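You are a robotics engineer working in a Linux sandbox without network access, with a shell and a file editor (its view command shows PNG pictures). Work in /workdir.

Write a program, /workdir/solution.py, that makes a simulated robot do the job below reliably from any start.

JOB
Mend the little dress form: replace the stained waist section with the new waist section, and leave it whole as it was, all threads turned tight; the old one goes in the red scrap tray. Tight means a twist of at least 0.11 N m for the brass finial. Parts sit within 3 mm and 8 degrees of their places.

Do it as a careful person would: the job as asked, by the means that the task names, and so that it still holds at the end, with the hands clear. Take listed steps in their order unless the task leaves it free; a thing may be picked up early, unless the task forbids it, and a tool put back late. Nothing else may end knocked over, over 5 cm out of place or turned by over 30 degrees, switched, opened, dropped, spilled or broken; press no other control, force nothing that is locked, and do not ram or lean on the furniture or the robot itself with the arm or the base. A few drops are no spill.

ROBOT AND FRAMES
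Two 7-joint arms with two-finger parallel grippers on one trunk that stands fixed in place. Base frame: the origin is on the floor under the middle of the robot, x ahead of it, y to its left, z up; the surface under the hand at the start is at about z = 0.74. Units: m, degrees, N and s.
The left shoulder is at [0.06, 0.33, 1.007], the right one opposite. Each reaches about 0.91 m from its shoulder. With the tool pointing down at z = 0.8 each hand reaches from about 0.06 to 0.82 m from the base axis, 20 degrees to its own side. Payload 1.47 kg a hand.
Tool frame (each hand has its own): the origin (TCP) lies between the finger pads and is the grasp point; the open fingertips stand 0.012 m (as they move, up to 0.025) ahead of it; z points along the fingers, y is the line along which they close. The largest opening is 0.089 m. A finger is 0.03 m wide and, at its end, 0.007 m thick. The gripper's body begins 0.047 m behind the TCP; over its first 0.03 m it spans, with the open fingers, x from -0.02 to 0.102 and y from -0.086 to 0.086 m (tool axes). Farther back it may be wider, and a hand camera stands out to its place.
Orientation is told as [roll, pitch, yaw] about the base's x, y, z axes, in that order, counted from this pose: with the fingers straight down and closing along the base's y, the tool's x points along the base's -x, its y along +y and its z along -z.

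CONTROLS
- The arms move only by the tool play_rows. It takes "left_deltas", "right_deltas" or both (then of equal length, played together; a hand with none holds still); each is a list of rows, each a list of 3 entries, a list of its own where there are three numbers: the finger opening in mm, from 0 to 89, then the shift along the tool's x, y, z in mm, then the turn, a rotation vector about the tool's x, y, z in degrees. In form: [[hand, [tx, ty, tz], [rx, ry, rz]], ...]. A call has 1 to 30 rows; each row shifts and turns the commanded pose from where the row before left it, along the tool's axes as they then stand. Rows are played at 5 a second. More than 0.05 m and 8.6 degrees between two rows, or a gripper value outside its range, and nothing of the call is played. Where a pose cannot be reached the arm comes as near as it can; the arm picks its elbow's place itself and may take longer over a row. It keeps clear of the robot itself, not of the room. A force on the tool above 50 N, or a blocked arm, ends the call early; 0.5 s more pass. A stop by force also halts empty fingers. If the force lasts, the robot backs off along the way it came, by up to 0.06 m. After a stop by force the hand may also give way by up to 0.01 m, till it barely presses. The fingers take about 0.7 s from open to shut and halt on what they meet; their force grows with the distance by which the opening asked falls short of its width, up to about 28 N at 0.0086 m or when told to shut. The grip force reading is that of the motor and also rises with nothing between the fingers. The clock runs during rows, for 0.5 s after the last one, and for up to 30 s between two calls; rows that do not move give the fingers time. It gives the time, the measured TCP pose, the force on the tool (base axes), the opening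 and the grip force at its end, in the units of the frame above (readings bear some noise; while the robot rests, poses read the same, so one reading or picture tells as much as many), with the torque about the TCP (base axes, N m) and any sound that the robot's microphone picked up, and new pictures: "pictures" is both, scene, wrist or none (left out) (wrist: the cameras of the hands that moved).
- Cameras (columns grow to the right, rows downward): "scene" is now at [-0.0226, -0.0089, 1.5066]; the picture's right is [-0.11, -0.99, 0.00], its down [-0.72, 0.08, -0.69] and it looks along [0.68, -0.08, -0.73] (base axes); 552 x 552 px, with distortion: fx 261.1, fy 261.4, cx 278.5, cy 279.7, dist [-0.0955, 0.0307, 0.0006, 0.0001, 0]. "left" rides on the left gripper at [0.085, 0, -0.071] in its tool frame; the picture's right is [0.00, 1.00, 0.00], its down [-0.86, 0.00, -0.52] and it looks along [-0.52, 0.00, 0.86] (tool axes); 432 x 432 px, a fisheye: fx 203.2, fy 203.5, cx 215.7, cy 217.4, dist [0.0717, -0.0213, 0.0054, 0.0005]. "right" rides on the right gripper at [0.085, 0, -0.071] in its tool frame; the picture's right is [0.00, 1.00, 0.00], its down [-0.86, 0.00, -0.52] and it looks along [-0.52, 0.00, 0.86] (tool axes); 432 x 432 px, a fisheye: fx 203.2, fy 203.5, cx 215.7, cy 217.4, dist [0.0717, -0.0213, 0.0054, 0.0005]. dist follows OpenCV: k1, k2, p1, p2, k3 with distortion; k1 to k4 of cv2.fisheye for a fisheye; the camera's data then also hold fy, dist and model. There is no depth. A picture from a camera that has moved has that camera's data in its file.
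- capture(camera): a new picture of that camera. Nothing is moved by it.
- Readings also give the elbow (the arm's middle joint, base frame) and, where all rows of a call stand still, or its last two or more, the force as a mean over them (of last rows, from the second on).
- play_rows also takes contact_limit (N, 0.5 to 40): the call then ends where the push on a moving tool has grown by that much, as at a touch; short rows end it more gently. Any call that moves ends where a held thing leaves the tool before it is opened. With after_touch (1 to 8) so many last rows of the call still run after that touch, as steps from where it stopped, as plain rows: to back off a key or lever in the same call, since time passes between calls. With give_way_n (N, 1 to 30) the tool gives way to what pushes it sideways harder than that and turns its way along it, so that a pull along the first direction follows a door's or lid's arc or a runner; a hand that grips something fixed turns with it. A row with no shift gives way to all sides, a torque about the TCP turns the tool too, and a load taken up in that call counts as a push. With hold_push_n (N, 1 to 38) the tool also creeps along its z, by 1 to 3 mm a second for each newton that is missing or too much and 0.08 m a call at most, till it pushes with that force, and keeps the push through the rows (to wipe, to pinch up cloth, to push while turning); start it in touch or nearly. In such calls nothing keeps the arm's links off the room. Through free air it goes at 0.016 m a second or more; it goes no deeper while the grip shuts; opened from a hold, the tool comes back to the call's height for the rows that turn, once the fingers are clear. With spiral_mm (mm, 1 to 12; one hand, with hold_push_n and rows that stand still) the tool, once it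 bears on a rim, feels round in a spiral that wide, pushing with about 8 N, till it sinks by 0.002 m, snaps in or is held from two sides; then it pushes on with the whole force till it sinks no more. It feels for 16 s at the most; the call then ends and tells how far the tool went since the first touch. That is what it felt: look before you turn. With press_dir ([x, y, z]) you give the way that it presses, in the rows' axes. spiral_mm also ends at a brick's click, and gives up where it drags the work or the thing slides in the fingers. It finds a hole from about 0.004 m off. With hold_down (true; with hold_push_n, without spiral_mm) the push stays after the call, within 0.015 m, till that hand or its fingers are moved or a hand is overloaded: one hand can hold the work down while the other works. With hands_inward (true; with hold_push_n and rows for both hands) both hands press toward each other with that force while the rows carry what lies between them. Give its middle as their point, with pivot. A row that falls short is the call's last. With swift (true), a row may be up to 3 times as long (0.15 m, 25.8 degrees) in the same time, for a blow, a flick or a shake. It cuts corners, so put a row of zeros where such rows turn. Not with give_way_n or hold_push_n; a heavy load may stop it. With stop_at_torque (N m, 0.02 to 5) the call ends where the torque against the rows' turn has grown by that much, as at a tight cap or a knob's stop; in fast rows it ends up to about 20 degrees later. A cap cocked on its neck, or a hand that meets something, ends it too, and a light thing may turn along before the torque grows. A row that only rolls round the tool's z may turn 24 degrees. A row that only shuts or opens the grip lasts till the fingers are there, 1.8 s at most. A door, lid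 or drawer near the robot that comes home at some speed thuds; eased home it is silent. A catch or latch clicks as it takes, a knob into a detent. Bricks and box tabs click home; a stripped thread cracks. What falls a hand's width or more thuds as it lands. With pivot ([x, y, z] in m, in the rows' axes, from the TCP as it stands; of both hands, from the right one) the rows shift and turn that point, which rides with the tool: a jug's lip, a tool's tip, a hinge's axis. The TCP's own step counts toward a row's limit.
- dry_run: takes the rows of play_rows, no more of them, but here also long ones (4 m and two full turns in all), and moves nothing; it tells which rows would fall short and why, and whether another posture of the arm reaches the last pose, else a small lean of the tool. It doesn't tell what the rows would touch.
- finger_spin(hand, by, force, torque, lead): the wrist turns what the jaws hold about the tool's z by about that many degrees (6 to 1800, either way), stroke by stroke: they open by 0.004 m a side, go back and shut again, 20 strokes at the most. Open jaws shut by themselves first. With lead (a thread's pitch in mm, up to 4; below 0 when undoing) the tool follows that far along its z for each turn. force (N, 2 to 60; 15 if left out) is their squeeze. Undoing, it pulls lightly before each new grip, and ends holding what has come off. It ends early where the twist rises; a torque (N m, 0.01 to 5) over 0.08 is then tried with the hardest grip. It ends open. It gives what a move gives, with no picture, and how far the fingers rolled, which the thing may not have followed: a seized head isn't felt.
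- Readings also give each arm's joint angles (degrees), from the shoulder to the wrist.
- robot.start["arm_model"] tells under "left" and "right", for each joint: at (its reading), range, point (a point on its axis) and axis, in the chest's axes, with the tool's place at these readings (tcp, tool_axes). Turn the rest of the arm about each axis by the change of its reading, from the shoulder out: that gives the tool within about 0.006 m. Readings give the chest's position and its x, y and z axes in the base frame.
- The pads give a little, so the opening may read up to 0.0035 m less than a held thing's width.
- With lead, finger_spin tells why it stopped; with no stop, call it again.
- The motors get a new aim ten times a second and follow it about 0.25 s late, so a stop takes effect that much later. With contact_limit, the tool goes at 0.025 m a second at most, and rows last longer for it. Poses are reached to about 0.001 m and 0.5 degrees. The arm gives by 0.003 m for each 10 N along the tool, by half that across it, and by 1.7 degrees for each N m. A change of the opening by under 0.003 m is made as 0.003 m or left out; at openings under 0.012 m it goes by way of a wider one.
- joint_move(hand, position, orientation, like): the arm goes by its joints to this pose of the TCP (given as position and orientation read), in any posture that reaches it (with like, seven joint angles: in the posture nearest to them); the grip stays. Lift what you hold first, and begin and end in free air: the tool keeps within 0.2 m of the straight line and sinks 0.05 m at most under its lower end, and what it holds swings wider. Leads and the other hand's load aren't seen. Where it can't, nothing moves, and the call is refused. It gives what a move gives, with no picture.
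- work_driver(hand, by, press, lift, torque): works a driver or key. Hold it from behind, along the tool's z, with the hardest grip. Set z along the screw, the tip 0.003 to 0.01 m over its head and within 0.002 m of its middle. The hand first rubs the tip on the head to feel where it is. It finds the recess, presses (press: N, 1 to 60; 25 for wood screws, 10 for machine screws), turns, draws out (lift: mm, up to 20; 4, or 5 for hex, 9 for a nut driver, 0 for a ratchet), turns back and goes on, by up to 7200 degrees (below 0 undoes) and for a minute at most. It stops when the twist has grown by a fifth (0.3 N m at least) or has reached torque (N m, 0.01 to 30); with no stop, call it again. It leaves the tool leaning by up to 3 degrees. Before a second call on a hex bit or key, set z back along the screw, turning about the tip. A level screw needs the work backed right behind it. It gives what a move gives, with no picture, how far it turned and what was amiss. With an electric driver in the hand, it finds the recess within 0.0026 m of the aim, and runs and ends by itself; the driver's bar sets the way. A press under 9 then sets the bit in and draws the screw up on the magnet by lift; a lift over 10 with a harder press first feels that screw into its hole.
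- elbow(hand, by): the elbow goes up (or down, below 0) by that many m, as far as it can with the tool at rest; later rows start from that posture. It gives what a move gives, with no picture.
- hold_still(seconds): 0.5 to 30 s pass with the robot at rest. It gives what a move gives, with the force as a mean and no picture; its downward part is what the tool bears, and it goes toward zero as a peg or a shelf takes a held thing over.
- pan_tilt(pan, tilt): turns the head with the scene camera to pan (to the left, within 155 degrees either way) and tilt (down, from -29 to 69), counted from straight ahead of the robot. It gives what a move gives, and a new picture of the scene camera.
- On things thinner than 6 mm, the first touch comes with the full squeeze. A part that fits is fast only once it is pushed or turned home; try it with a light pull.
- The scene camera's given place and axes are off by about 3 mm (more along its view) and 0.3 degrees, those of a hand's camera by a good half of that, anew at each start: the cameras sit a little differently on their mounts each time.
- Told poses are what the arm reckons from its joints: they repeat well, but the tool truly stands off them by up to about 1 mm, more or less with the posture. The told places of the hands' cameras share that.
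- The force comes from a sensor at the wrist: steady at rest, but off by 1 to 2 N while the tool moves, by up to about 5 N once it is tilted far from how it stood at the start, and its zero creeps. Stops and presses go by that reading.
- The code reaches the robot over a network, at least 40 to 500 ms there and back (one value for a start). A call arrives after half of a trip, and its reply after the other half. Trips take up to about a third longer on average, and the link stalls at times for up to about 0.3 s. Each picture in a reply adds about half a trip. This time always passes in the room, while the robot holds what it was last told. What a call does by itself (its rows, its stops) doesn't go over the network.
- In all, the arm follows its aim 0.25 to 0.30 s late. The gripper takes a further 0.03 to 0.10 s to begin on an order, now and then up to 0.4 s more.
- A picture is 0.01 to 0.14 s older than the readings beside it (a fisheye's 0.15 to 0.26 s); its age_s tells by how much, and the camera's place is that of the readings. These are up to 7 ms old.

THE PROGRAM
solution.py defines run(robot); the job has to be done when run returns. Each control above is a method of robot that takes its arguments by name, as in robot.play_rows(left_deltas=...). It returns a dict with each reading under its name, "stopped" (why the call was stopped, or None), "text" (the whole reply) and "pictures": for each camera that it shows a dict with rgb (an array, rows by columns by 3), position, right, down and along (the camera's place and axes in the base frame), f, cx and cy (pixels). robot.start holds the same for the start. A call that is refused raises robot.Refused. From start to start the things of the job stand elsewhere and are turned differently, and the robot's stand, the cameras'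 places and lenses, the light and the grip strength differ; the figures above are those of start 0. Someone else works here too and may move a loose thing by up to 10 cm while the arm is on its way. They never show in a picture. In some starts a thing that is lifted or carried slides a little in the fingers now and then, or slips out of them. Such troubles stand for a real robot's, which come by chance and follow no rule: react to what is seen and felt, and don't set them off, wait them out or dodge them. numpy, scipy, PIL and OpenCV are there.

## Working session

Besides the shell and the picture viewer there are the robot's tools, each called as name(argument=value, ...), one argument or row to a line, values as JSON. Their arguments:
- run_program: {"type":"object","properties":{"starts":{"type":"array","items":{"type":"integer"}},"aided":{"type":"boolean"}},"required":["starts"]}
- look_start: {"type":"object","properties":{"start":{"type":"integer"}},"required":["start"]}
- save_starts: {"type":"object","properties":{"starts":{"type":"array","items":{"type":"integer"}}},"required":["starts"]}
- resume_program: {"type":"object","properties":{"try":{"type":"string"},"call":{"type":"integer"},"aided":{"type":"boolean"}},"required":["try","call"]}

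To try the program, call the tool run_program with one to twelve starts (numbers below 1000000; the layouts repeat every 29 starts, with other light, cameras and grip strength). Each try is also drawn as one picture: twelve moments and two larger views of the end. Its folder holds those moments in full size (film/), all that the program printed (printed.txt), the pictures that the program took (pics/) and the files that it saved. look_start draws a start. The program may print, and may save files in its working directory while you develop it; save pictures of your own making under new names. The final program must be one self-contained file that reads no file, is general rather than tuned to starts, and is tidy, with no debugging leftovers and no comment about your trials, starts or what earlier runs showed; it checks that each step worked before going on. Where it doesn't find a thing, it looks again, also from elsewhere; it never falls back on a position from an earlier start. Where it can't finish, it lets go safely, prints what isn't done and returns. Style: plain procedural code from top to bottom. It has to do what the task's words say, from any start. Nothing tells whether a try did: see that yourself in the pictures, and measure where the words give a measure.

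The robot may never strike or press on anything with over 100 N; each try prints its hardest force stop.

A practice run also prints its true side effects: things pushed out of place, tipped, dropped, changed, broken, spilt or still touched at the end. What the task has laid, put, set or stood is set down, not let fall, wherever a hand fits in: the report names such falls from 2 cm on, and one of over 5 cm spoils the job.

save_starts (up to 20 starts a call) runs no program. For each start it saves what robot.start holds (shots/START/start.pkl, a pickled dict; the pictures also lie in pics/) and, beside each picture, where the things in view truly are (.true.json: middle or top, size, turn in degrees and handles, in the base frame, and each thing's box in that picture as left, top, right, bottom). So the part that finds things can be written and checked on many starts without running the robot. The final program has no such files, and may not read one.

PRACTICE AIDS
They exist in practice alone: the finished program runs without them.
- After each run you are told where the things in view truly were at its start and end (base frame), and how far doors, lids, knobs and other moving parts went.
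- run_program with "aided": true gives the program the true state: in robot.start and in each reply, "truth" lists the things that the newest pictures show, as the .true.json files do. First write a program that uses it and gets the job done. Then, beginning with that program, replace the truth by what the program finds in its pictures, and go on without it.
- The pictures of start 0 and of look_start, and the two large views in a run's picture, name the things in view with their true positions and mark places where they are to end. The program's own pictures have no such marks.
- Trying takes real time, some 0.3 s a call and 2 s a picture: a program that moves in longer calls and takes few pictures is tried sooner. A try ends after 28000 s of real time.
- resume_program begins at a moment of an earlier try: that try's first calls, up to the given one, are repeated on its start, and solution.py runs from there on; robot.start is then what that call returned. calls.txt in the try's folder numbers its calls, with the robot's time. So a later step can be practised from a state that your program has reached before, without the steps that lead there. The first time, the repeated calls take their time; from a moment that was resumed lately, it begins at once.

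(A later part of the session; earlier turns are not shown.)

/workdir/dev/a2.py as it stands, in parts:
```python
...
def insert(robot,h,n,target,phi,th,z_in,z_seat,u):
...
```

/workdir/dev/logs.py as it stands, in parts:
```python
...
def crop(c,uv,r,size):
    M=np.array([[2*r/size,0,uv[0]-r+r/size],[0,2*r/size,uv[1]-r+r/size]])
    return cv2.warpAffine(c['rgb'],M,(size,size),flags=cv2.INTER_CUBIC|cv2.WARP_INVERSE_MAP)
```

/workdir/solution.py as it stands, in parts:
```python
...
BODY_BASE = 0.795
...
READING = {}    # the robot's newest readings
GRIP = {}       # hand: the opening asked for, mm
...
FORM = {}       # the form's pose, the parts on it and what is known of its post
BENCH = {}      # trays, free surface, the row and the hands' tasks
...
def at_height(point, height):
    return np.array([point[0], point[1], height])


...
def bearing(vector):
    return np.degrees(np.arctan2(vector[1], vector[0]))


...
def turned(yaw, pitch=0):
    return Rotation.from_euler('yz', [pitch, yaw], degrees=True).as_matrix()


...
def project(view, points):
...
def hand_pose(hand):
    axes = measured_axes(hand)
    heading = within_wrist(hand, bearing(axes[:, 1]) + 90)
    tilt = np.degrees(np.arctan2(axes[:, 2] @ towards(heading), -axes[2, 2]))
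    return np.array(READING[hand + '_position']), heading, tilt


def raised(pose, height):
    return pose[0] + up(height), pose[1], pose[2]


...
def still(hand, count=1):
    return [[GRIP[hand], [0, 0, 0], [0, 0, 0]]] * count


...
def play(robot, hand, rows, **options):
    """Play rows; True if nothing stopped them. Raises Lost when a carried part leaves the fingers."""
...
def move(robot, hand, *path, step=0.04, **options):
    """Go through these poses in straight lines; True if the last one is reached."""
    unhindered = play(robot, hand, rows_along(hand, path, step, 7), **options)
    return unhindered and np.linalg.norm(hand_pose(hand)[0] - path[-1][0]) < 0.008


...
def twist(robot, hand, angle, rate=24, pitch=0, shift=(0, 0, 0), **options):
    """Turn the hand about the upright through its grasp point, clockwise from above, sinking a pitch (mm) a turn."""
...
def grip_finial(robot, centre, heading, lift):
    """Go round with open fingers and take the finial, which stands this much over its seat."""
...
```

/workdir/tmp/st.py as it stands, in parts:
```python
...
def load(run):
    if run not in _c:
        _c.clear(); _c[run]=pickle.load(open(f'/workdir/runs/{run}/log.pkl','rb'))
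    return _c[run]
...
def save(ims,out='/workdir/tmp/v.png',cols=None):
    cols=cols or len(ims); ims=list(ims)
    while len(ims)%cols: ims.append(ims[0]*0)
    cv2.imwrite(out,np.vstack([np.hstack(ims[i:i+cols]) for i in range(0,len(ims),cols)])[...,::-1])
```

View /workdir/runs/064_start3001/film.png

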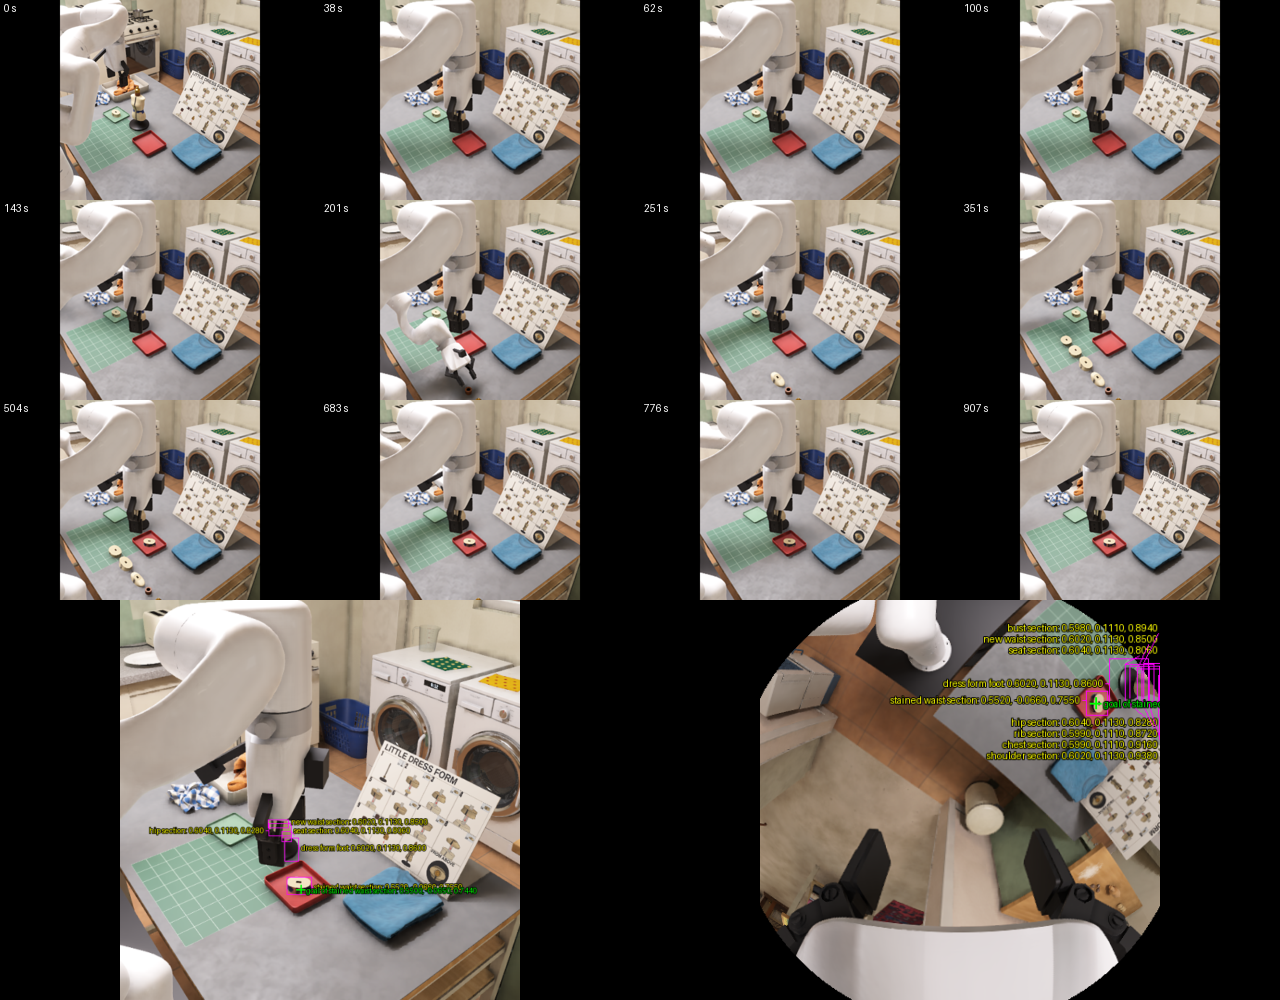

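```bash
cd /workdir && ls runs/064_start3001/pics | tail -24; tail -30 runs/064_start3001/calls.txt | cut -c1-160; cat runs/064_start3001/pics/$(ls runs/064_start3001/pics | grep json | tail -1)
```

```text
443_left.json
443_left.png
445_left.json
445_left.png
456_left.json
456_left.png
461_left.json
461_left.png
464_left.json
464_left.png
466_left.json
466_left.png
468_left.json
468_left.png
533_left.json
533_left.png
536_left.json
536_left.png
538_left.json
538_left.png
540_left.json
540_left.png
546_left.json
546_left.png
468 863.4 s play_rows
469 865.7 s play_rows
470 866.7 s play_rows
471 867.8 s play_rows
472 868.9 s play_rows
473 869.9 s play_rows
474 871.0 s play_rows
475 872.1 s play_rows
476 874.0 s play_rows
477 875.4 s play_rows
478 875.5 s dry_run
479 876.4 s play_rows
480 877.3 s play_rows
481 880.1 s play_rows
482 881.0 s play_rows
483 881.8 s play_rows
484 883.6 s play_rows
485 884.5 s play_rows
486 887.3 s play_rows
487 888.2 s play_rows
488 889.2 s play_rows
489 890.5 s play_rows
490 890.7 s dry_run
491 897.3 s play_rows
492 899.8 s play_rows
493 900.7 s play_rows
494 901.8 s play_rows
495 902.0 s dry_run
496 905.8 s play_rows
497 906.7 s play_rows
{"position": [0.3357, 0.0361, 1.1588], "right": [-0.1726, 0.985, -0.0059], "down": [0.8408, 0.1505, 0.52], "along": [0.513, 0.0848, -0.8541], "f": 203.2, "cx": 215.7, "cy": 217.4, "fy": 203.5, "dist": [0.0717, -0.0213, 0.0054, 0.0005], "model": "fisheye", "age_s": 0.21}
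```

```bash
cd /workdir && cat > tmp/endview.py <<'E'
import sys, glob, json, numpy as np, cv2
from PIL import Image, ImageDraw
sys.path.insert(0,'/workdir')
import solution as S
ends=eval(sys.argv[2])
tiles=[]
for start,(fx,fy,tx,ty) in ends.items():
    d=f'runs/{sys.argv[1]}_start{start}/pics'
    f=sorted(glob.glob(d+'/*.json'))[-1]
    v={k:np.array(x,float) for k,x in json.load(open(f)).items() if k not in('model',)}
    im=Image.open(f[:-5]+'.png').convert('RGB')
    p=S.project(v,np.array([[fx,fy,0.74],[fx,fy,1.01],[tx-.08,ty-.08,.74],[tx+.08,ty+.08,.74],[tx-.08,ty+.08,.74],[tx+.08,ty-.08,.74],[fx,fy+.07,.8]]))
    c=(p.min(0)+p.max(0))/2; r=np.ptp(p,axis=0).max()/2+12
    t=im.crop((int(c[0]-r),int(c[1]-r),int(c[0]+r),int(c[1]+r))).resize((400,400),Image.LANCZOS)
    ImageDraw.Draw(t).text((4,4),str(start),fill=(255,255,0))
    tiles.append(t)
M=Image.new('RGB',(1600,400*((len(tiles)+3)//4)))
for i,t in enumerate(tiles): M.paste(t,(400*(i%4),400*(i//4)))
M.save('tmp/ends.png')
E
python3 tmp/endview.py 064 "{3001:(.602,.113,.55,-.065),3002:(.718,.171,.526,.05),3003:(.638,.111,.55,-.049),3004:(.662,.176,.5,.025),3005:(.62,.17,.585,-.011),3006:(.66,.148,.65,-.015),3007:(.676,.122,.601,-.064),3008:(.514,.078,.484,-.113),3009:(.587,.051,.55,-.115),3010:(.475,-.018,.513,-.206),3011:(.601,.115,.663,-.061),3012:(.616,-.042,.536,-.205)}"; rm -rf __pycache__
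```

```text
(no output)
```

View /workdir/tmp/ends.png

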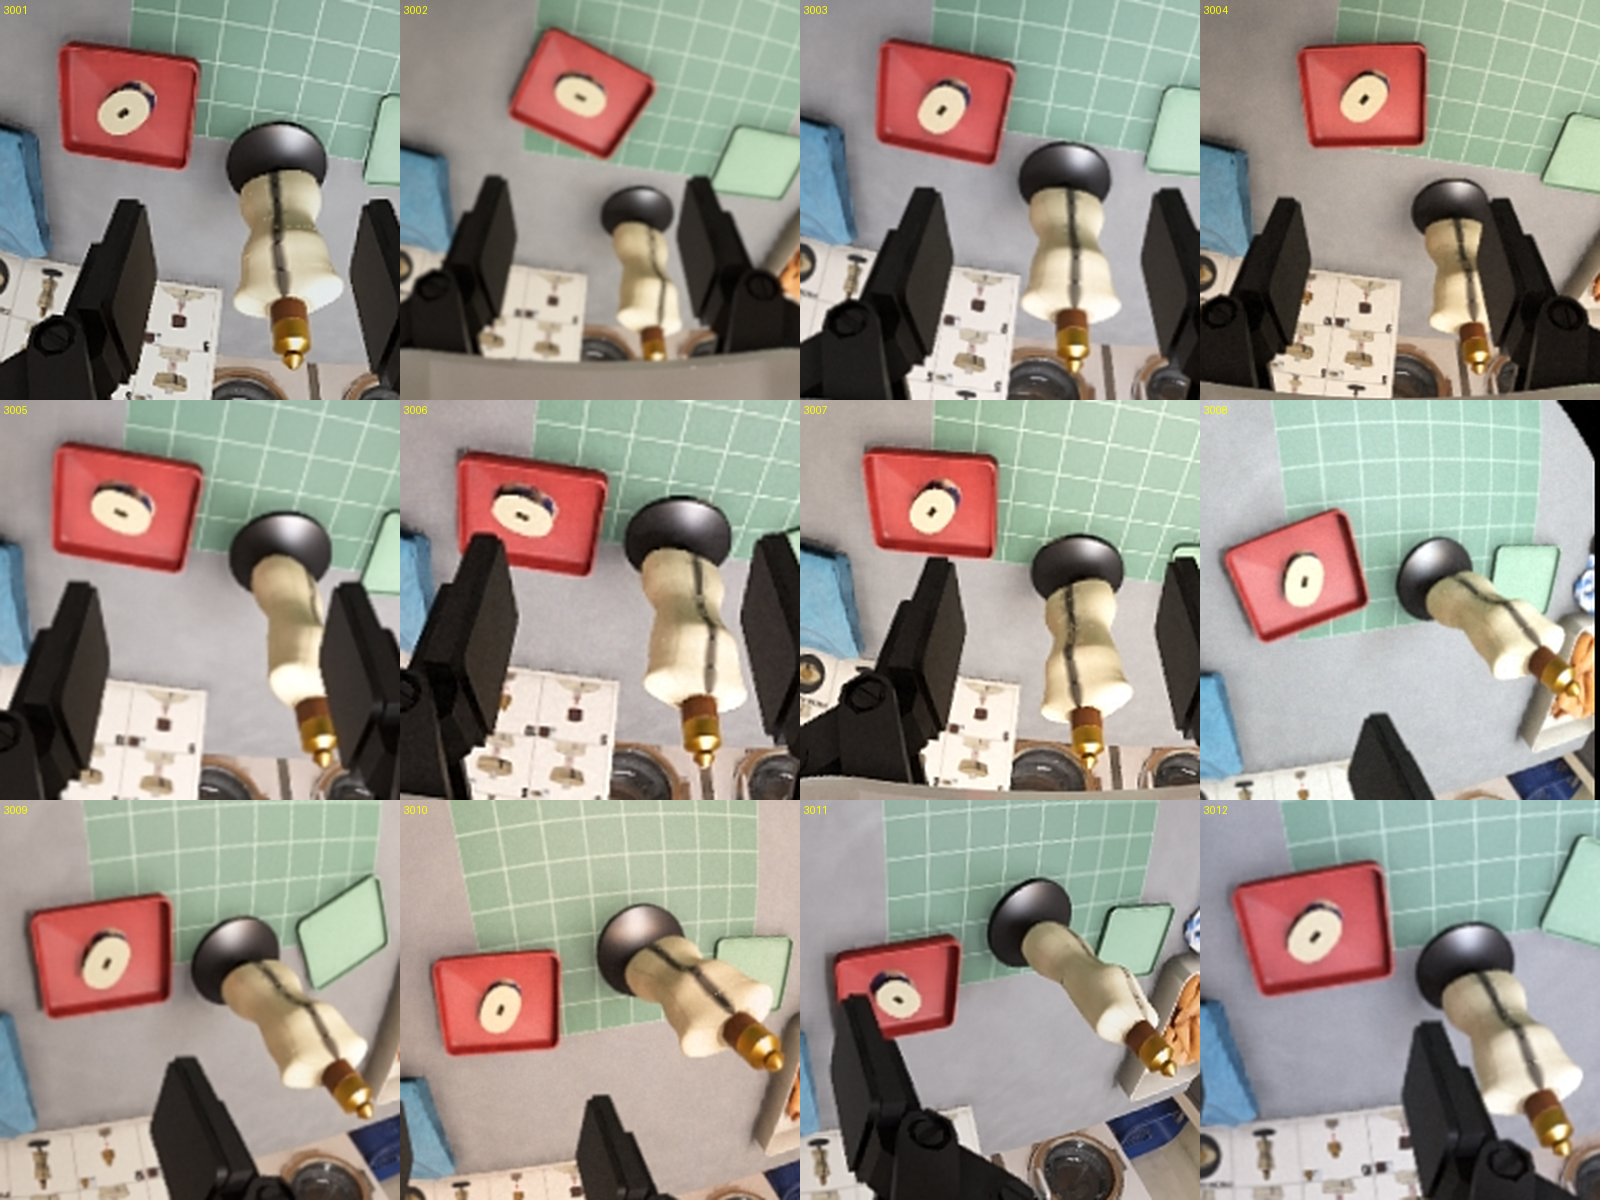

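```bash
cd /workdir && cat dev/dbg.py | head -90; cat dev/res.py; ls runs/064_start3009/pics | grep png | tr '\n' ' '; echo; ls runs/064_start3003/pics | grep png | tr '\n' ' '; echo; ls runs | tail -50 | tr '\n' ' '
```

```text
# ---------------------------------------------------------------- development only
import traceback, pickle, time
np.set_printoptions(precision=4, suppress=True, linewidth=200)
_LOG = []; _TRUTH = {}; _F = []
def _full(n): return {'finial': 'brass finial', 'neck': 'neck block', 'form': 'dress form foot', 'old waist': 'stained waist section'}.get(n, n + ' section')
def say(*a, loud=False):
    if not _F: _F.append(open('log.txt', 'w'))
    s = ' '.join(str(x) for x in ('%.0f' % READING['t'],) + a).replace('np.float64', '').replace('array', '')
    _F[0].write(s + '\n'); _F[0].flush()
    if loud: print(s[:30])
def state(h):
    p, f, t = hand_pose(h)
    return '%s%s %.0f/%.0f F%s M%s g%.1f' % (h[0], p, f, t, READING[h + '_ft_force'], READING[h + '_moment'], gap(h))
def describe(pose):
    return None if pose is None else '%s yaw %.0f up %.2f' % (pose[0], bearing(pose[1][:, 0 if abs(pose[1][2, 2]) > 0.7 else 2]), pose[1][2, 2])
def true(n, pose):
    t = _TRUTH.get(_full(n))
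    if not t or pose is None: return ''
    c = np.array(t['centre'])
    if n == 'form': e = (pose[0] - c)[:2]
    else: e = centre_of(n, (pose[0], turned(t['yaw']) if pose[1] is None else pose[1])) - c
    return '| err %s true yaw %s tilt %s%s' % ((e * 1000).round(1), t['yaw'], t['tilt'], '' if t['when'] > READING['t'] - 2 else ' old')
def true_finial():
    t, f = _TRUTH.get('brass finial'), _TRUTH.get('dress form foot')
    return '| %s %s form %s %s' % (t['centre'], t['yaw'], f['centre'][:2], f['yaw']) if t and f else ''
def record(h, options):
    tr = READING.get('truth')
    for t in (tr['things'] if isinstance(tr, dict) else tr) or []:
        if 'centre' in t and 'tilt' in t and (READING.get('pictures') or t['name'] not in _TRUTH): _TRUTH[t['name']] = dict(t, when=READING['t'])
    s = READING.get('stopped'); heard = [l for l in READING.get('text', '').split('\n') if 'heard' in l]
    if (s and 'as much as was asked' not in s and 'sank' not in s) or heard: say('   TEXT', s, heard)
    _LOG.append(dict(hand=h, now={k: v for k, v in READING.items() if k not in ('pictures', 'truth', 'arm_model')}, pics=READING.get('pictures'), truth=dict(_TRUTH),
                     options=options, grip=dict(GRIP), lens={k: dict(v) for k, v in LENS.items()}, held=dict(HELD), place=dict(PLACE), form=dict(FORM, parts=list(FORM.get('parts', [])))))
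    READING.pop('truth', None)
def close_log():
    say('END'); pickle.dump(dict(log=_LOG, bench=BENCH), open('log.pkl', 'wb'))
"""python3 dev/res.py script.py RUN:T [RUN:T ...]  -> solution.py that restores the program state at that moment (chosen by robot.start t) and runs script's go(robot)"""
import sys,pickle,base64,zlib
states={}
for a in sys.argv[2:]:
    run,t=a.split(':'); D=pickle.load(open(f'/workdir/runs/{run}/log.pkl','rb'))
    i=min(range(len(D['log'])),key=lambda i:abs(D['log'][i]['now']['t']-float(t))); e=D['log'][i]
    calls=[l.split() for l in open(f'/workdir/runs/{run}/calls.txt') if l[0].isdigit()]
    c=min(calls,key=lambda l:abs(float(l[1])-e['now']['t']))
    states[e['now']['t']]=dict({k:e[k] for k in('lens','held','place','form','truth')},bench=D['bench'],grip=e.get('grip'),first={'left_joint angles':[65.7,-22.1,-25.0,108.3,-9.1,91.8,-137.8],'right_joint angles':[62.0,-24.6,-22.8,113.1,-9.3,89.8,-138.9]})
    print(run,'t',e['now']['t'],'call',c)
s=open('/workdir/dev/main.py').read()+open('/workdir/dev/dbg.py').read()+open(sys.argv[1]).read()
s+='''
import base64,zlib
def run(robot):
    st=pickle.loads(zlib.decompress(base64.b64decode(%r)))
    e=st[min(st,key=lambda t:abs(t-robot.start['t']))]
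    READING.update(robot.start)
    for d,k in((LENS,'lens'),(HELD,'held'),(PLACE,'place'),(FORM,'form'),(BENCH,'bench'),(_TRUTH,'truth')): d.update(e[k])
    GRIP.update(e['grip'] or {h:(max(SHAPE[HELD[h][0]]['width']-16,13) if h in HELD else gap(h)) for h in SIDE})
    BENCH['knocks']=0; robot.start.update(e['first'])
    try: go(robot)
    except Exception: say('CRASH',traceback.format_exc()); print(traceback.format_exc()[-400:])
    close_log()
'''%base64.b64encode(zlib.compress(pickle.dumps(states)))
open('/workdir/solution.py','w').write(s)
000_left.png 000_right.png 000_scene.png 006_left.png 009_left.png 013_left.png 020_left.png 024_left.png 026_left.png 029_left.png 119_left.png 122_left.png 136_left.png 140_left.png 142_left.png 144_left.png 166_left.png 169_left.png 174_left.png 183_left.png 186_left.png 189_left.png 198_left.png 206_left.png 209_left.png 212_left.png 221_left.png 229_left.png 232_left.png 235_left.png 242_left.png 250_left.png 253_left.png 256_left.png 265_left.png 272_left.png 275_left.png 279_left.png 285_left.png 293_left.png 296_left.png 299_left.png 306_left.png 307_left.png 314_left.png 319_left.png 322_left.png 324_left.png 333_left.png 338_left.png 341_left.png 343_left.png 348_left.png 350_left.png 364_left.png 367_left.png 369_left.png 374_left.png 376_left.png 385_left.png 388_left.png 390_left.png 395_left.png 397_left.png 405_left.png 408_left.png 410_left.png 415_left.png 417_left.png 425_left.png 428_left.png 430_left.png 435_left.png 437_left.png 446_left.png 449_left.png 451_left.png 456_left.png 458_left.png 468_left.png 471_left.png 473_left.png 478_left.png 480_left.png 489_left.png 495_left.png 498_left.png 500_left.png 502_left.png 572_left.png 575_left.png 577_left.png 579_left.png 588_right.png 
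000_left.png 000_right.png 000_scene.png 006_left.png 009_left.png 016_left.png 020_left.png 022_left.png 025_left.png 109_left.png 112_left.png 119_left.png 127_left.png 131_left.png 134_left.png 142_left.png 150_left.png 153_left.png 157_left.png 168_left.png 171_left.png 175_left.png 182_left.png 190_left.png 193_left.png 197_left.png 203_left.png 211_left.png 215_left.png 218_left.png 226_left.png 233_left.png 237_left.png 240_left.png 249_left.png 256_left.png 259_left.png 263_left.png 272_left.png 274_left.png 281_left.png 284_left.png 287_left.png 292_left.png 294_left.png 308_left.png 311_left.png 313_left.png 319_left.png 321_left.png 332_left.png 335_left.png 337_left.png 342_left.png 344_left.png 355_left.png 359_left.png 361_left.png 366_left.png 368_left.png 377_left.png 380_left.png 382_left.png 387_left.png 389_left.png 399_left.png 402_left.png 404_left.png 409_left.png 411_left.png 420_left.png 423_left.png 425_left.png 430_left.png 432_left.png 441_left.png 446_left.png 449_left.png 451_left.png 453_left.png 529_left.png 532_left.png 534_left.png 536_left.png 542_left.png 
048_start55 048_start56 048_start57 048_start66 048_start98 049_start102 050_start102 051_start102 052_start28 053_start102 054_start102 055_start102 056_start102 057_start102 058_start55 058_start58 058_start59 058_start60 058_start61 058_start62 058_start63 058_start64 058_start65 058_start67 058_start68 058_start71 063_start2041 063_start2043 063_start2045 063_start2051 063_start2054 063_start2058 063_start2059 063_start2066 063_start2069 063_start2070 063_start2075 063_start62 064_start3001 064_start3002 064_start3003 064_start3004 064_start3005 064_start3006 064_start3007 064_start3008 064_start3009 064_start3010 064_start3011 064_start3012 
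```

```bash
cd /workdir && tail -130 runs/064_start3009/calls.txt | awk '{printf "%s:%s%s ", $1,$2,($4=="play_rows"?"":"("$4")")}'; echo; ls runs/063_start2070; ls dev tmp | tr '\n' ' '
```

```text
406:751.4 407:752.5 408:753.8 409:754.8 410:755.9 411:759.1 412:760.4 413:762.1 414:762.5(dry_run) 415:765.4 416:767.3 417:768.0(dry_run) 418:771.9 419:773.0 420:776.4 421:777.5 422:779.1 423:780.5 424:780.8(dry_run) 425:784.7 426:785.8 427:787.7 428:788.7 429:790.2 430:791.3 431:792.4 432:794.3 433:795.5 434:797.0 435:797.4(dry_run) 436:799.5 437:800.7 438:801.3(dry_run) 439:804.4 440:804.8(dry_run) 441:809.5 442:811.4 443:814.3 444:815.4 445:816.4 446:818.8 447:819.9 448:823.4 449:824.4 450:825.9 451:827.0 452:828.0 453:829.1 454:830.4 455:834.5 456:835.8 457:838.8 458:839.9 459:841.0 460:842.0 461:843.2 462:847.3 463:848.5 464:851.4 465:852.4 466:853.5 467:854.5 468:856.0 469:863.7 470:865.9 471:868.8 472:869.9 473:870.9 474:872.4 475:881.2 476:882.5 477:885.4 478:886.4 479:887.6 480:895.3 481:896.8 482:899.9 483:901.5 484:910.4 485:911.6 486:914.7 487:916.2 488:923.9 489:925.1 490:928.1 491:929.4 492:937.8 493:939.9 494:943.0 495:944.5 496:951.8 497:953.0 498:955.3 499:956.5 500:957.6 501:958.6 502:959.7 503:960.8 504:961.8 505:963.1 506:965.7 507:966.9 508:968.2 509:969.4 510:970.8 511:972.1 512:973.6 513:975.0 514:975.4(dry_run) 515:976.7 516:977.8 517:981.0 518:982.0 519:983.1 520:985.4 521:986.5 522:989.5 523:990.6 524:991.8 525:993.2 526:993.6(dry_run) 527:1000.4 528:1001.7 529:1002.1(dry_run) 530:1004.7 531:1005.8 532:1007.0 533:1007.4(dry_run) 534:1010.0 535:1011.3 
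calls.txt
film
film.png
log.pkl
log.txt
pics
printed.txt
solution.py
dev: a1.py a2.py base.py build.py calib.py db.py dbg.py e1.py e10.py e11.py e2.py e3.py e4.py e5.py e6.py e7.py e8.py e9.py ed.py ev.py geo.py kin.py layouts.pkl logs.py main.py main_040.py main_048.py main_058.py main_059.py main_064.py mkdb.py mkdb2.py mont.py p1.py p10.py p11.py p2.py p3.py p4.py p5.py p6.py p7.py p8.py p9.py res.py see.py sol.py x1.py x10.py x11.py x2.py x3.py x4.py x5.py x6.py x7.py x8.py x9.py  tmp: a.png a.py b.png b.py c.png c.py clean.py cmp.py db.npy dbm.pkl ends.png endview.py fk.py fk2.py ins.py j.py k.py log.txt m1.py m2.py m3.py m4.py old.py q.py s1.py s10.py s2.py s3.py s4.py s5.py s6.py s7.py s8.py s9.py sq.py st.py starts.pkl starts.py sv.py sv2.py t1.py t2.py t3.py v.png wb.py x.py 
```

```bash
cd /workdir && cp solution.py tmp/final_064.py && cat > tmp/probe.py <<'E'

def _truth(robot, hand):
    play(robot, hand, still(hand, 2), pictures='both')
    tr = READING['truth']
    return {t['name']: t for t in (tr['things'] if isinstance(tr, dict) else tr)}
def run(robot):
    READING.update(robot.start); GRIP.update(left=60.0, right=60.0)
    hand = 'left'
    c = np.array(CENTRES[min(CENTRES, key=lambda t: abs(t - robot.start['t']))])
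    BENCH.update(turner=hand, lean=0)
    FORM.update(pose=(at_height(c, BODY_BASE), turned(-90)))
    if hand_pose('right')[0][1] > -0.3: move(robot, 'right', raised(hand_pose('right'), 0.08), (np.array([0.27, -0.45, 1.27]), 130, 0))
    middle = bearing(at_height(c, 0) - [0.06, 0.33, 0])
    move(robot, hand, raised(hand_pose(hand), 0.03), (at_height(c, 1.1), middle, 0), (at_height(c, 1.05), middle, 0))
    T = _truth(robot, hand)
    for n in ('dress form foot', 'shoulder section', 'neck block', 'brass finial'): print(T.get(n))
    c = np.array(T['brass finial']['centre'])
    move(robot, hand, (at_height(c, 1.003), middle, 0), step=0.005, contact_limit=3)
    play(robot, hand, still(hand, 2)); idle = READING[hand + '_moment'][2]
    grip_finial(robot, c, middle, 0)
    for angle in [0] + [-3] * 12 + [-20] * 3:
        twist(robot, hand, angle, rate=3, hold_push_n=5)
        m = READING[hand + '_moment'][2] - idle
        T = _truth(robot, hand)
        print('%.1f %.2f' % (hand_pose(hand)[1] - middle, m), [T[n]['yaw'] if n in T else None for n in ('dress form foot', 'neck block', 'brass finial')])
CENTRES = {1011: (0.587, 0.051), 816: (0.638, 0.111), 907: (0.602, 0.113)}
E
cat tmp/final_064.py tmp/probe.py > solution.py
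```

```text
(no output)
```

resume_program(
  try="064_start3009",
  call=535,
  aided=true,
)

```text
start 3009: the program ran to its end; ended at 1076 s after 42 calls; force stops 0; side effects: form finial is still touched; picture: runs/065_start3009/film.png
truly, at the start (base frame, m): dress form foot middle [0.587, 0.05, 0.86], turned -86.0 degrees; seat section middle [0.589, 0.051, 0.806], turned -86.0 degrees; hip section middle [0.589, 0.051, 0.828], turned -86.0 degrees; new waist section middle [0.57, 0.219, 0.755], turned -65.0 degrees; rib section middle [0.584, 0.05, 0.872], turned -86.0 degrees; bust section middle [0.582, 0.05, 0.894], turned -86.0 degrees; chest section middle [0.583, 0.05, 0.916], turned -86.0 degrees; shoulder section middle [0.587, 0.05, 0.938], turned -86.0 degrees; neck block middle [0.587, 0.05, 0.959], turned -86.0 degrees; brass finial middle [0.587, 0.05, 0.986], turned -86.0 degrees; stained waist section middle [0.587, 0.05, 0.85], turned -86.0 degrees; red scrap tray top [0.55, -0.115, 0.744], turned -90.0 degrees; green spares tray middle [0.57, 0.219, 0.746], turned -65.0 degrees
truly, at the end (base frame, m): dress form foot middle [0.587, 0.051, 0.86], turned -86.0 degrees; seat section middle [0.589, 0.051, 0.806], turned -87.0 degrees; hip section middle [0.589, 0.051, 0.828], turned -87.0 degrees; new waist section middle [0.587, 0.051, 0.85], turned -86.0 degrees; rib section middle [0.584, 0.051, 0.872], turned -86.0 degrees; bust section middle [0.582, 0.05, 0.894], turned -85.0 degrees; chest section middle [0.583, 0.05, 0.916], turned -85.0 degrees; shoulder section middle [0.587, 0.051, 0.938], turned -85.0 degrees; neck block middle [0.586, 0.05, 0.959], turned -83.0 degrees; brass finial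 middle [0.587, 0.051, 0.986], turned 140.0 degrees; stained waist section middle [0.552, -0.115, 0.755], turned -31.0 degrees; red scrap tray top [0.55, -0.115, 0.744], turned -90.0 degrees; red scrap tray middle [0.55, -0.115, 0.752], turned -90.0 degrees; green spares tray middle [0.57, 0.219, 0.746], turned -65.0 degrees; leaflet middle [0.93, -0.18, 0.873], turned -90.0 degrees
{'name': 'dress form foot', 'centre': [0.587, 0.051, 0.86], 'size': [0.12, 0.12, 0.241], 'yaw': -86.0, 'tilt': 0, 'foot_top_z': [0.74, 0.981]}
{'name': 'shoulder section', 'centre': [0.587, 0.051, 0.938], 'size': [0.092, 0.047, 0.022], 'yaw': -85.0, 'tilt': 0, 'foot_top_z': [0.927, 0.949]}
{'name': 'neck block', 'centre': [0.586, 0.05, 0.959], 'size': [0.029, 0.029, 0.02], 'yaw': -84.0, 'tilt': 0, 'foot_top_z': [0.949, 0.969]}
{'name': 'brass finial', 'centre': [0.587, 0.051, 0.986], 'size': [0.028, 0.028, 0.034], 'yaw': 55.0, 'tilt': 0, 'foot_top_z': [0.969, 1.003]}
-0.1 0.06 [-86.0, -84.0, 55.0]
3.0 -0.08 [-86.0, -84.0, 55.0]
5.9 -0.04 [-86.0, -84.0, 55.0]
8.8 -0.09 [-86.0, -84.0, 55.0]
11.7 -0.24 [-86.0, -84.0, 56.0]
14.4 -0.23 [-86.0, -84.0, 59.0]
17.5 -0.19 [-86.0, -84.0, 62.0]
20.5 -0.18 [-86.0, -84.0, 65.0]
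23.4 -0.13 [-86.0, -84.0, 68.0]
26.6 -0.13 [-86.0, -84.0, 71.0]
29.6 -0.10 [-86.0, -83.0, 74.0]
32.6 -0.10 [-86.0, -83.0, 77.0]
35.8 -0.07 [-86.0, -83.0, 80.0]
56.0 -0.03 [-86.0, -83.0, 100.0]
75.8 -0.02 [-86.0, -83.0, 120.0]
95.8 -0.01 [-86.0, -83.0, 140.0]
```

```bash
cd /workdir && ls runs/064_start3001/pics | grep png | tr '\n' ' '; echo; awk '{printf "%s:%s%s ", $1,$2,($4=="play_rows"?"":"*")}' runs/064_start3001/calls.txt | cut -c1-2000; echo; for r in 058_start55 063_start2043; do echo == $r; grep -n "neck" runs/$r/log.txt | cut -c1-170; done; printf 'def run(robot):\n    pass\n' > solution.py
```

```text
000_left.png 000_right.png 000_scene.png 006_left.png 009_left.png 013_left.png 019_left.png 023_left.png 025_left.png 028_left.png 113_left.png 116_left.png 125_left.png 133_left.png 137_left.png 141_left.png 149_left.png 158_left.png 161_left.png 164_left.png 173_left.png 181_left.png 185_left.png 188_left.png 197_left.png 204_left.png 208_left.png 211_left.png 220_left.png 227_left.png 231_left.png 234_left.png 242_left.png 249_left.png 253_left.png 256_left.png 262_left.png 263_left.png 271_left.png 274_left.png 277_left.png 286_left.png 289_left.png 293_left.png 295_left.png 300_left.png 302_left.png 315_left.png 318_left.png 321_left.png 326_left.png 328_left.png 340_left.png 343_left.png 345_left.png 350_left.png 352_left.png 364_left.png 367_left.png 369_left.png 374_left.png 376_left.png 387_left.png 390_left.png 392_left.png 397_left.png 399_left.png 410_left.png 413_left.png 415_left.png 420_left.png 422_left.png 433_left.png 436_left.png 438_left.png 443_left.png 445_left.png 456_left.png 461_left.png 464_left.png 466_left.png 468_left.png 533_left.png 536_left.png 538_left.png 540_left.png 546_left.png 
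1:0.5* 2:3.2 3:3.3* 4:5.7 5:6.6 6:7.2* 7:8.1 8:9.3 9:9.9* 10:12.9 11:13.8 12:14.5* 13:20.5 14:20.7* 15:21.5 16:22.4 17:25.3 18:26.2 19:27.0 20:28.9 21:29.7 22:32.6 23:33.4 24:35.1 25:37.8 26:38.7 27:39.6 28:40.4 29:41.5 30:43.8 31:47.5 32:49.0 33:50.0 34:50.9 35:51.8 36:52.6 37:53.7 38:56.4 39:57.5 40:60.3 41:61.2 42:62.2 43:64.9 44:66.0 45:68.9 46:69.7 47:70.6 48:71.9 49:74.5 50:75.6 51:78.5 52:79.3 53:80.4 54:81.4 55:84.1 56:85.2 57:88.0 58:88.9 59:90.2 60:92.9 61:94.0 62:96.9 63:97.8 64:98.6 65:99.5 66:100.8 67:103.5 68:104.6 69:107.5 70:108.8 71:111.5 72:112.6 73:115.2 74:116.1 75:117.0 76:117.9 77:118.9 78:121.6 79:123.1 80:124.0 81:125.0 82:128.1 83:129.2 84:131.8 85:133.1 86:134.2 87:135.2 88:136.5 89:136.7* 90:142.5 91:143.4 92:144.6 93:146.4 94:147.3 95:148.2 96:149.1 97:150.0 98:151.2 99:152.5 100:152.7* 101:154.7 102:155.6 103:155.9* 104:162.2 105:165.2 106:166.9 107:168.2 108:169.6 109:170.5 110:170.7* 111:175.8 112:176.7 113:177.9 114:179.9 115:180.8 116:181.7 117:182.6 118:183.5 119:184.8 120:187.0 121:187.2* 122:189.2 123:190.1 124:190.5* 125:194.3 126:197.3 127:198.1 128:199.4 129:200.7 130:201.5 131:201.8* 132:206.6 133:207.5 134:208.9 135:210.7 136:211.6 137:212.6 138:213.4 139:214.3 140:215.6 141:218.8 142:219.0* 143:221.1 144:221.9 145:222.3* 146:225.4 147:228.3 148:229.2 149:230.5 150:231.9 151:232.8 152:233.0* 153:237.3 154:238.2 155:239.8 156:241.8 157:242.7 158:243.7 159:244.5 160:245.4 161:246.7 162:250.7 163:250.9* 164:253.0 165:253.9 166:254.2* 167:256.9 168:260.0 169:260.9 170:261.9 171:263.4 172:264.3 173:264.5* 174:268.4 175:269.3 176:270.8 177:272.7 178:273.6 179:274.5 180:275.4 181:276.3 182:277.3 183:282.4 184:282.5* 185:284.8 186:285.6 187:285.9* 188:288.2 189:291.5 190:292.4 191:293.4 192:294.9 193:295.8 194:296.0* 195:299.5 196:300.3 197:302.9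 198:305.0 199:306.6 200:307.6 201:308.4 202:310.3 203:316.1 204:316.3* 205:318.3 206:319.2 207:319.5* 208:321.6 209:324.7 210:325.6 211:327.1 212:328.4 213:329.3 214:329.6* 215:333.0 216:333

== 058_start55
32:170 ---- neck row
34:180 top neck [0.6041 0.0167 0.9524] yaw -97 up 1.00 q0.69 
35:184 grip neck r[0.603  0.0076 0.9755] 83/60 F[-0.7, -0.1, -0.3] M[0.09, -0.05, -0.1] g28.8
36:190 held neck moved [-0.4 -0.2  0. ] lean 0.9 q0.68 
38:197 down neck 3.8 r[0.3205 0.3766 0.7669] 90/60 F[-0.4, -0.1, -0.1] M[0.15, -0.05, -0.1] g28.8
39:202 follow neck [0.3201 0.3865 0.7419] yaw -88 up 1.00 q0.78 
159:572 ---- neck post
160:576 take neck right (([0.3201, 0.3766, 0.7665]), (90.0), 60) None
161:576 follow neck [0.32   0.3862 0.7407] yaw -82 up 1.00 q0.83 
162:580 follow neck [0.3199 0.3856 0.7412] yaw -84 up 1.00 q0.71 
163:582 grip neck r[0.3208 0.376  0.7673] 90/60 F[-0.8, -0.7, -0.6] M[0.17, -0.07, -0.12] g28.8
165:587 held neck moved [ 0.7 -0.4  0. ] lean 0.4 q0.74 
166:590 held neck moved [ 0.1 -1.6  0. ] lean 6.7 q0.63 
167:592 above neck  r[0.6034 0.0078 1.012 ] 86/60 F[-0.8, -0.4, -0.9] M[0.16, -0.06, -0.11] g28.3
168:595 slide neck -0.9 r[0.604  0.0078 0.9754] 86/60 F[-0.8, -0.7, -0.2] M[0.17, -0.07, -0.11] g28.3
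170:600 on post neck {0.949: (0.83), 0.967: (0.34), 0.981: (0.09)}
== 063_start2043
31:172 ---- neck row
33:183 top neck [0.4984 0.1545 0.9525] yaw -90 up 1.00 q0.79 
34:186 grip neck l[0.4973 0.1641 0.9751] -86/60 F[0.4, 1.4, 1.1] M[0.03, 0.04, -0.07] g28.9
35:193 held neck moved [-0.8  1.6  0. ] lean 0.7 q0.89 
37:201 down neck 3.9 l[ 0.3483 -0.3065  0.7666] -90/60 F[0.6, 1.1, 1.3] M[0.03, 0.02, -0.05] g28.5
38:205 follow neck [ 0.3484 -0.3148  0.7435] yaw -92 up 1.00 q0.86 
158:578 ---- neck post
159:584 take neck left (([ 0.3484, -0.3049,  0.7665]), (-90.0), 60) None
160:585 follow neck [ 0.3485 -0.3145  0.7407] yaw -85 up 1.00 q0.87 
161:589 follow neck [ 0.3482 -0.3138  0.7413] yaw -84 up 1.00 q0.78 
162:591 grip neck l[ 0.348  -0.3048  0.7655] -90/60 F[0.5, 1.1, 1.5] M[0.06, 0.07, -0.08] g28.5
164:598 held neck moved [-0.2  0.9  0. ] lean 1.2 q0.87 
165:600 held neck moved [-0.8  2.9  0. ] lean 6.1 q0.70 
166:601 above neck  l[0.4984 0.1602 1.0107] -86/60 F[0.3, 0.8, 0.9] M[0.08, 0.05, -0.05] g28.1
167:604 slide neck -0.5 l[0.4985 0.1602 0.974 ] -87/60 F[0.1, 0.7, 0.8] M[0.04, 0.05, -0.05] g28.1
169:610 on post neck {0.949: (0.76), 0.967: (0.29), 0.981: (0.13)}
```

resume_program(
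  try="064_start3001",
  call=170,
)

```text
start 3001: the program ran to its end; ended at 262 s after 0 calls; force stops 0; side effects: none; picture: runs/066_start3001/film.png
truly, at the start (base frame, m): dress form foot middle [0.602, 0.111, 0.86], turned -68.0 degrees; seat section middle [0.604, 0.112, 0.806], turned -68.0 degrees; hip section middle [0.604, 0.112, 0.828], turned -68.0 degrees; new waist section middle [0.54, 0.283, 0.755], turned -83.0 degrees; rib section middle [0.599, 0.11, 0.872], turned -69.0 degrees; bust section middle [0.598, 0.109, 0.894], turned -69.0 degrees; chest section middle [0.599, 0.11, 0.916], turned -69.0 degrees; shoulder section middle [0.603, 0.111, 0.938], turned -69.0 degrees; neck block middle [0.602, 0.111, 0.959], turned -69.0 degrees; brass finial middle [0.602, 0.111, 0.986], turned -68.0 degrees; stained waist section middle [0.602, 0.111, 0.85], turned -69.0 degrees; red scrap tray top [0.55, -0.065, 0.744], turned -90.0 degrees
truly, at the end (base frame, m): dress form foot middle [0.603, 0.111, 0.86], turned -67.0 degrees; seat section middle [0.605, 0.112, 0.806], turned -67.0 degrees; hip section middle [0.605, 0.112, 0.828], turned -67.0 degrees; new waist section middle [0.54, 0.283, 0.755], turned -83.0 degrees; rib section middle [0.6, 0.11, 0.872], turned -67.0 degrees; bust section middle [0.598, 0.11, 0.894], turned -67.0 degrees; chest section middle [0.371, -0.119, 0.751], turned -90.0 degrees; shoulder section middle [0.37, -0.23, 0.751], turned -90.0 degrees; neck block middle [0.371, -0.314, 0.75], turned -90.0 degrees; brass finial middle [0.371, -0.386, 0.757], turned -59.0 degrees; stained waist section middle [0.603, 0.111, 0.85], turned -67.0 degrees; red scrap tray top [0.55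, -0.065, 0.744], turned -90.0 degrees; red scrap tray middle [0.55, -0.065, 0.752], turned -90.0 degrees; folded blue t-shirt middle [0.705, -0.27, 0.771], turned -89.0 degrees; folded blue t-shirt middle [0.715, -0.266, 0.75], turned -91.0 degrees; green spares tray middle [0.54, 0.283, 0.746], turned -83.0 degrees
```

```bash
cd /workdir && cp tmp/final_064.py solution.py && cmp solution.py runs/064_start3001/solution.py && echo restored
```

```text
restored
```

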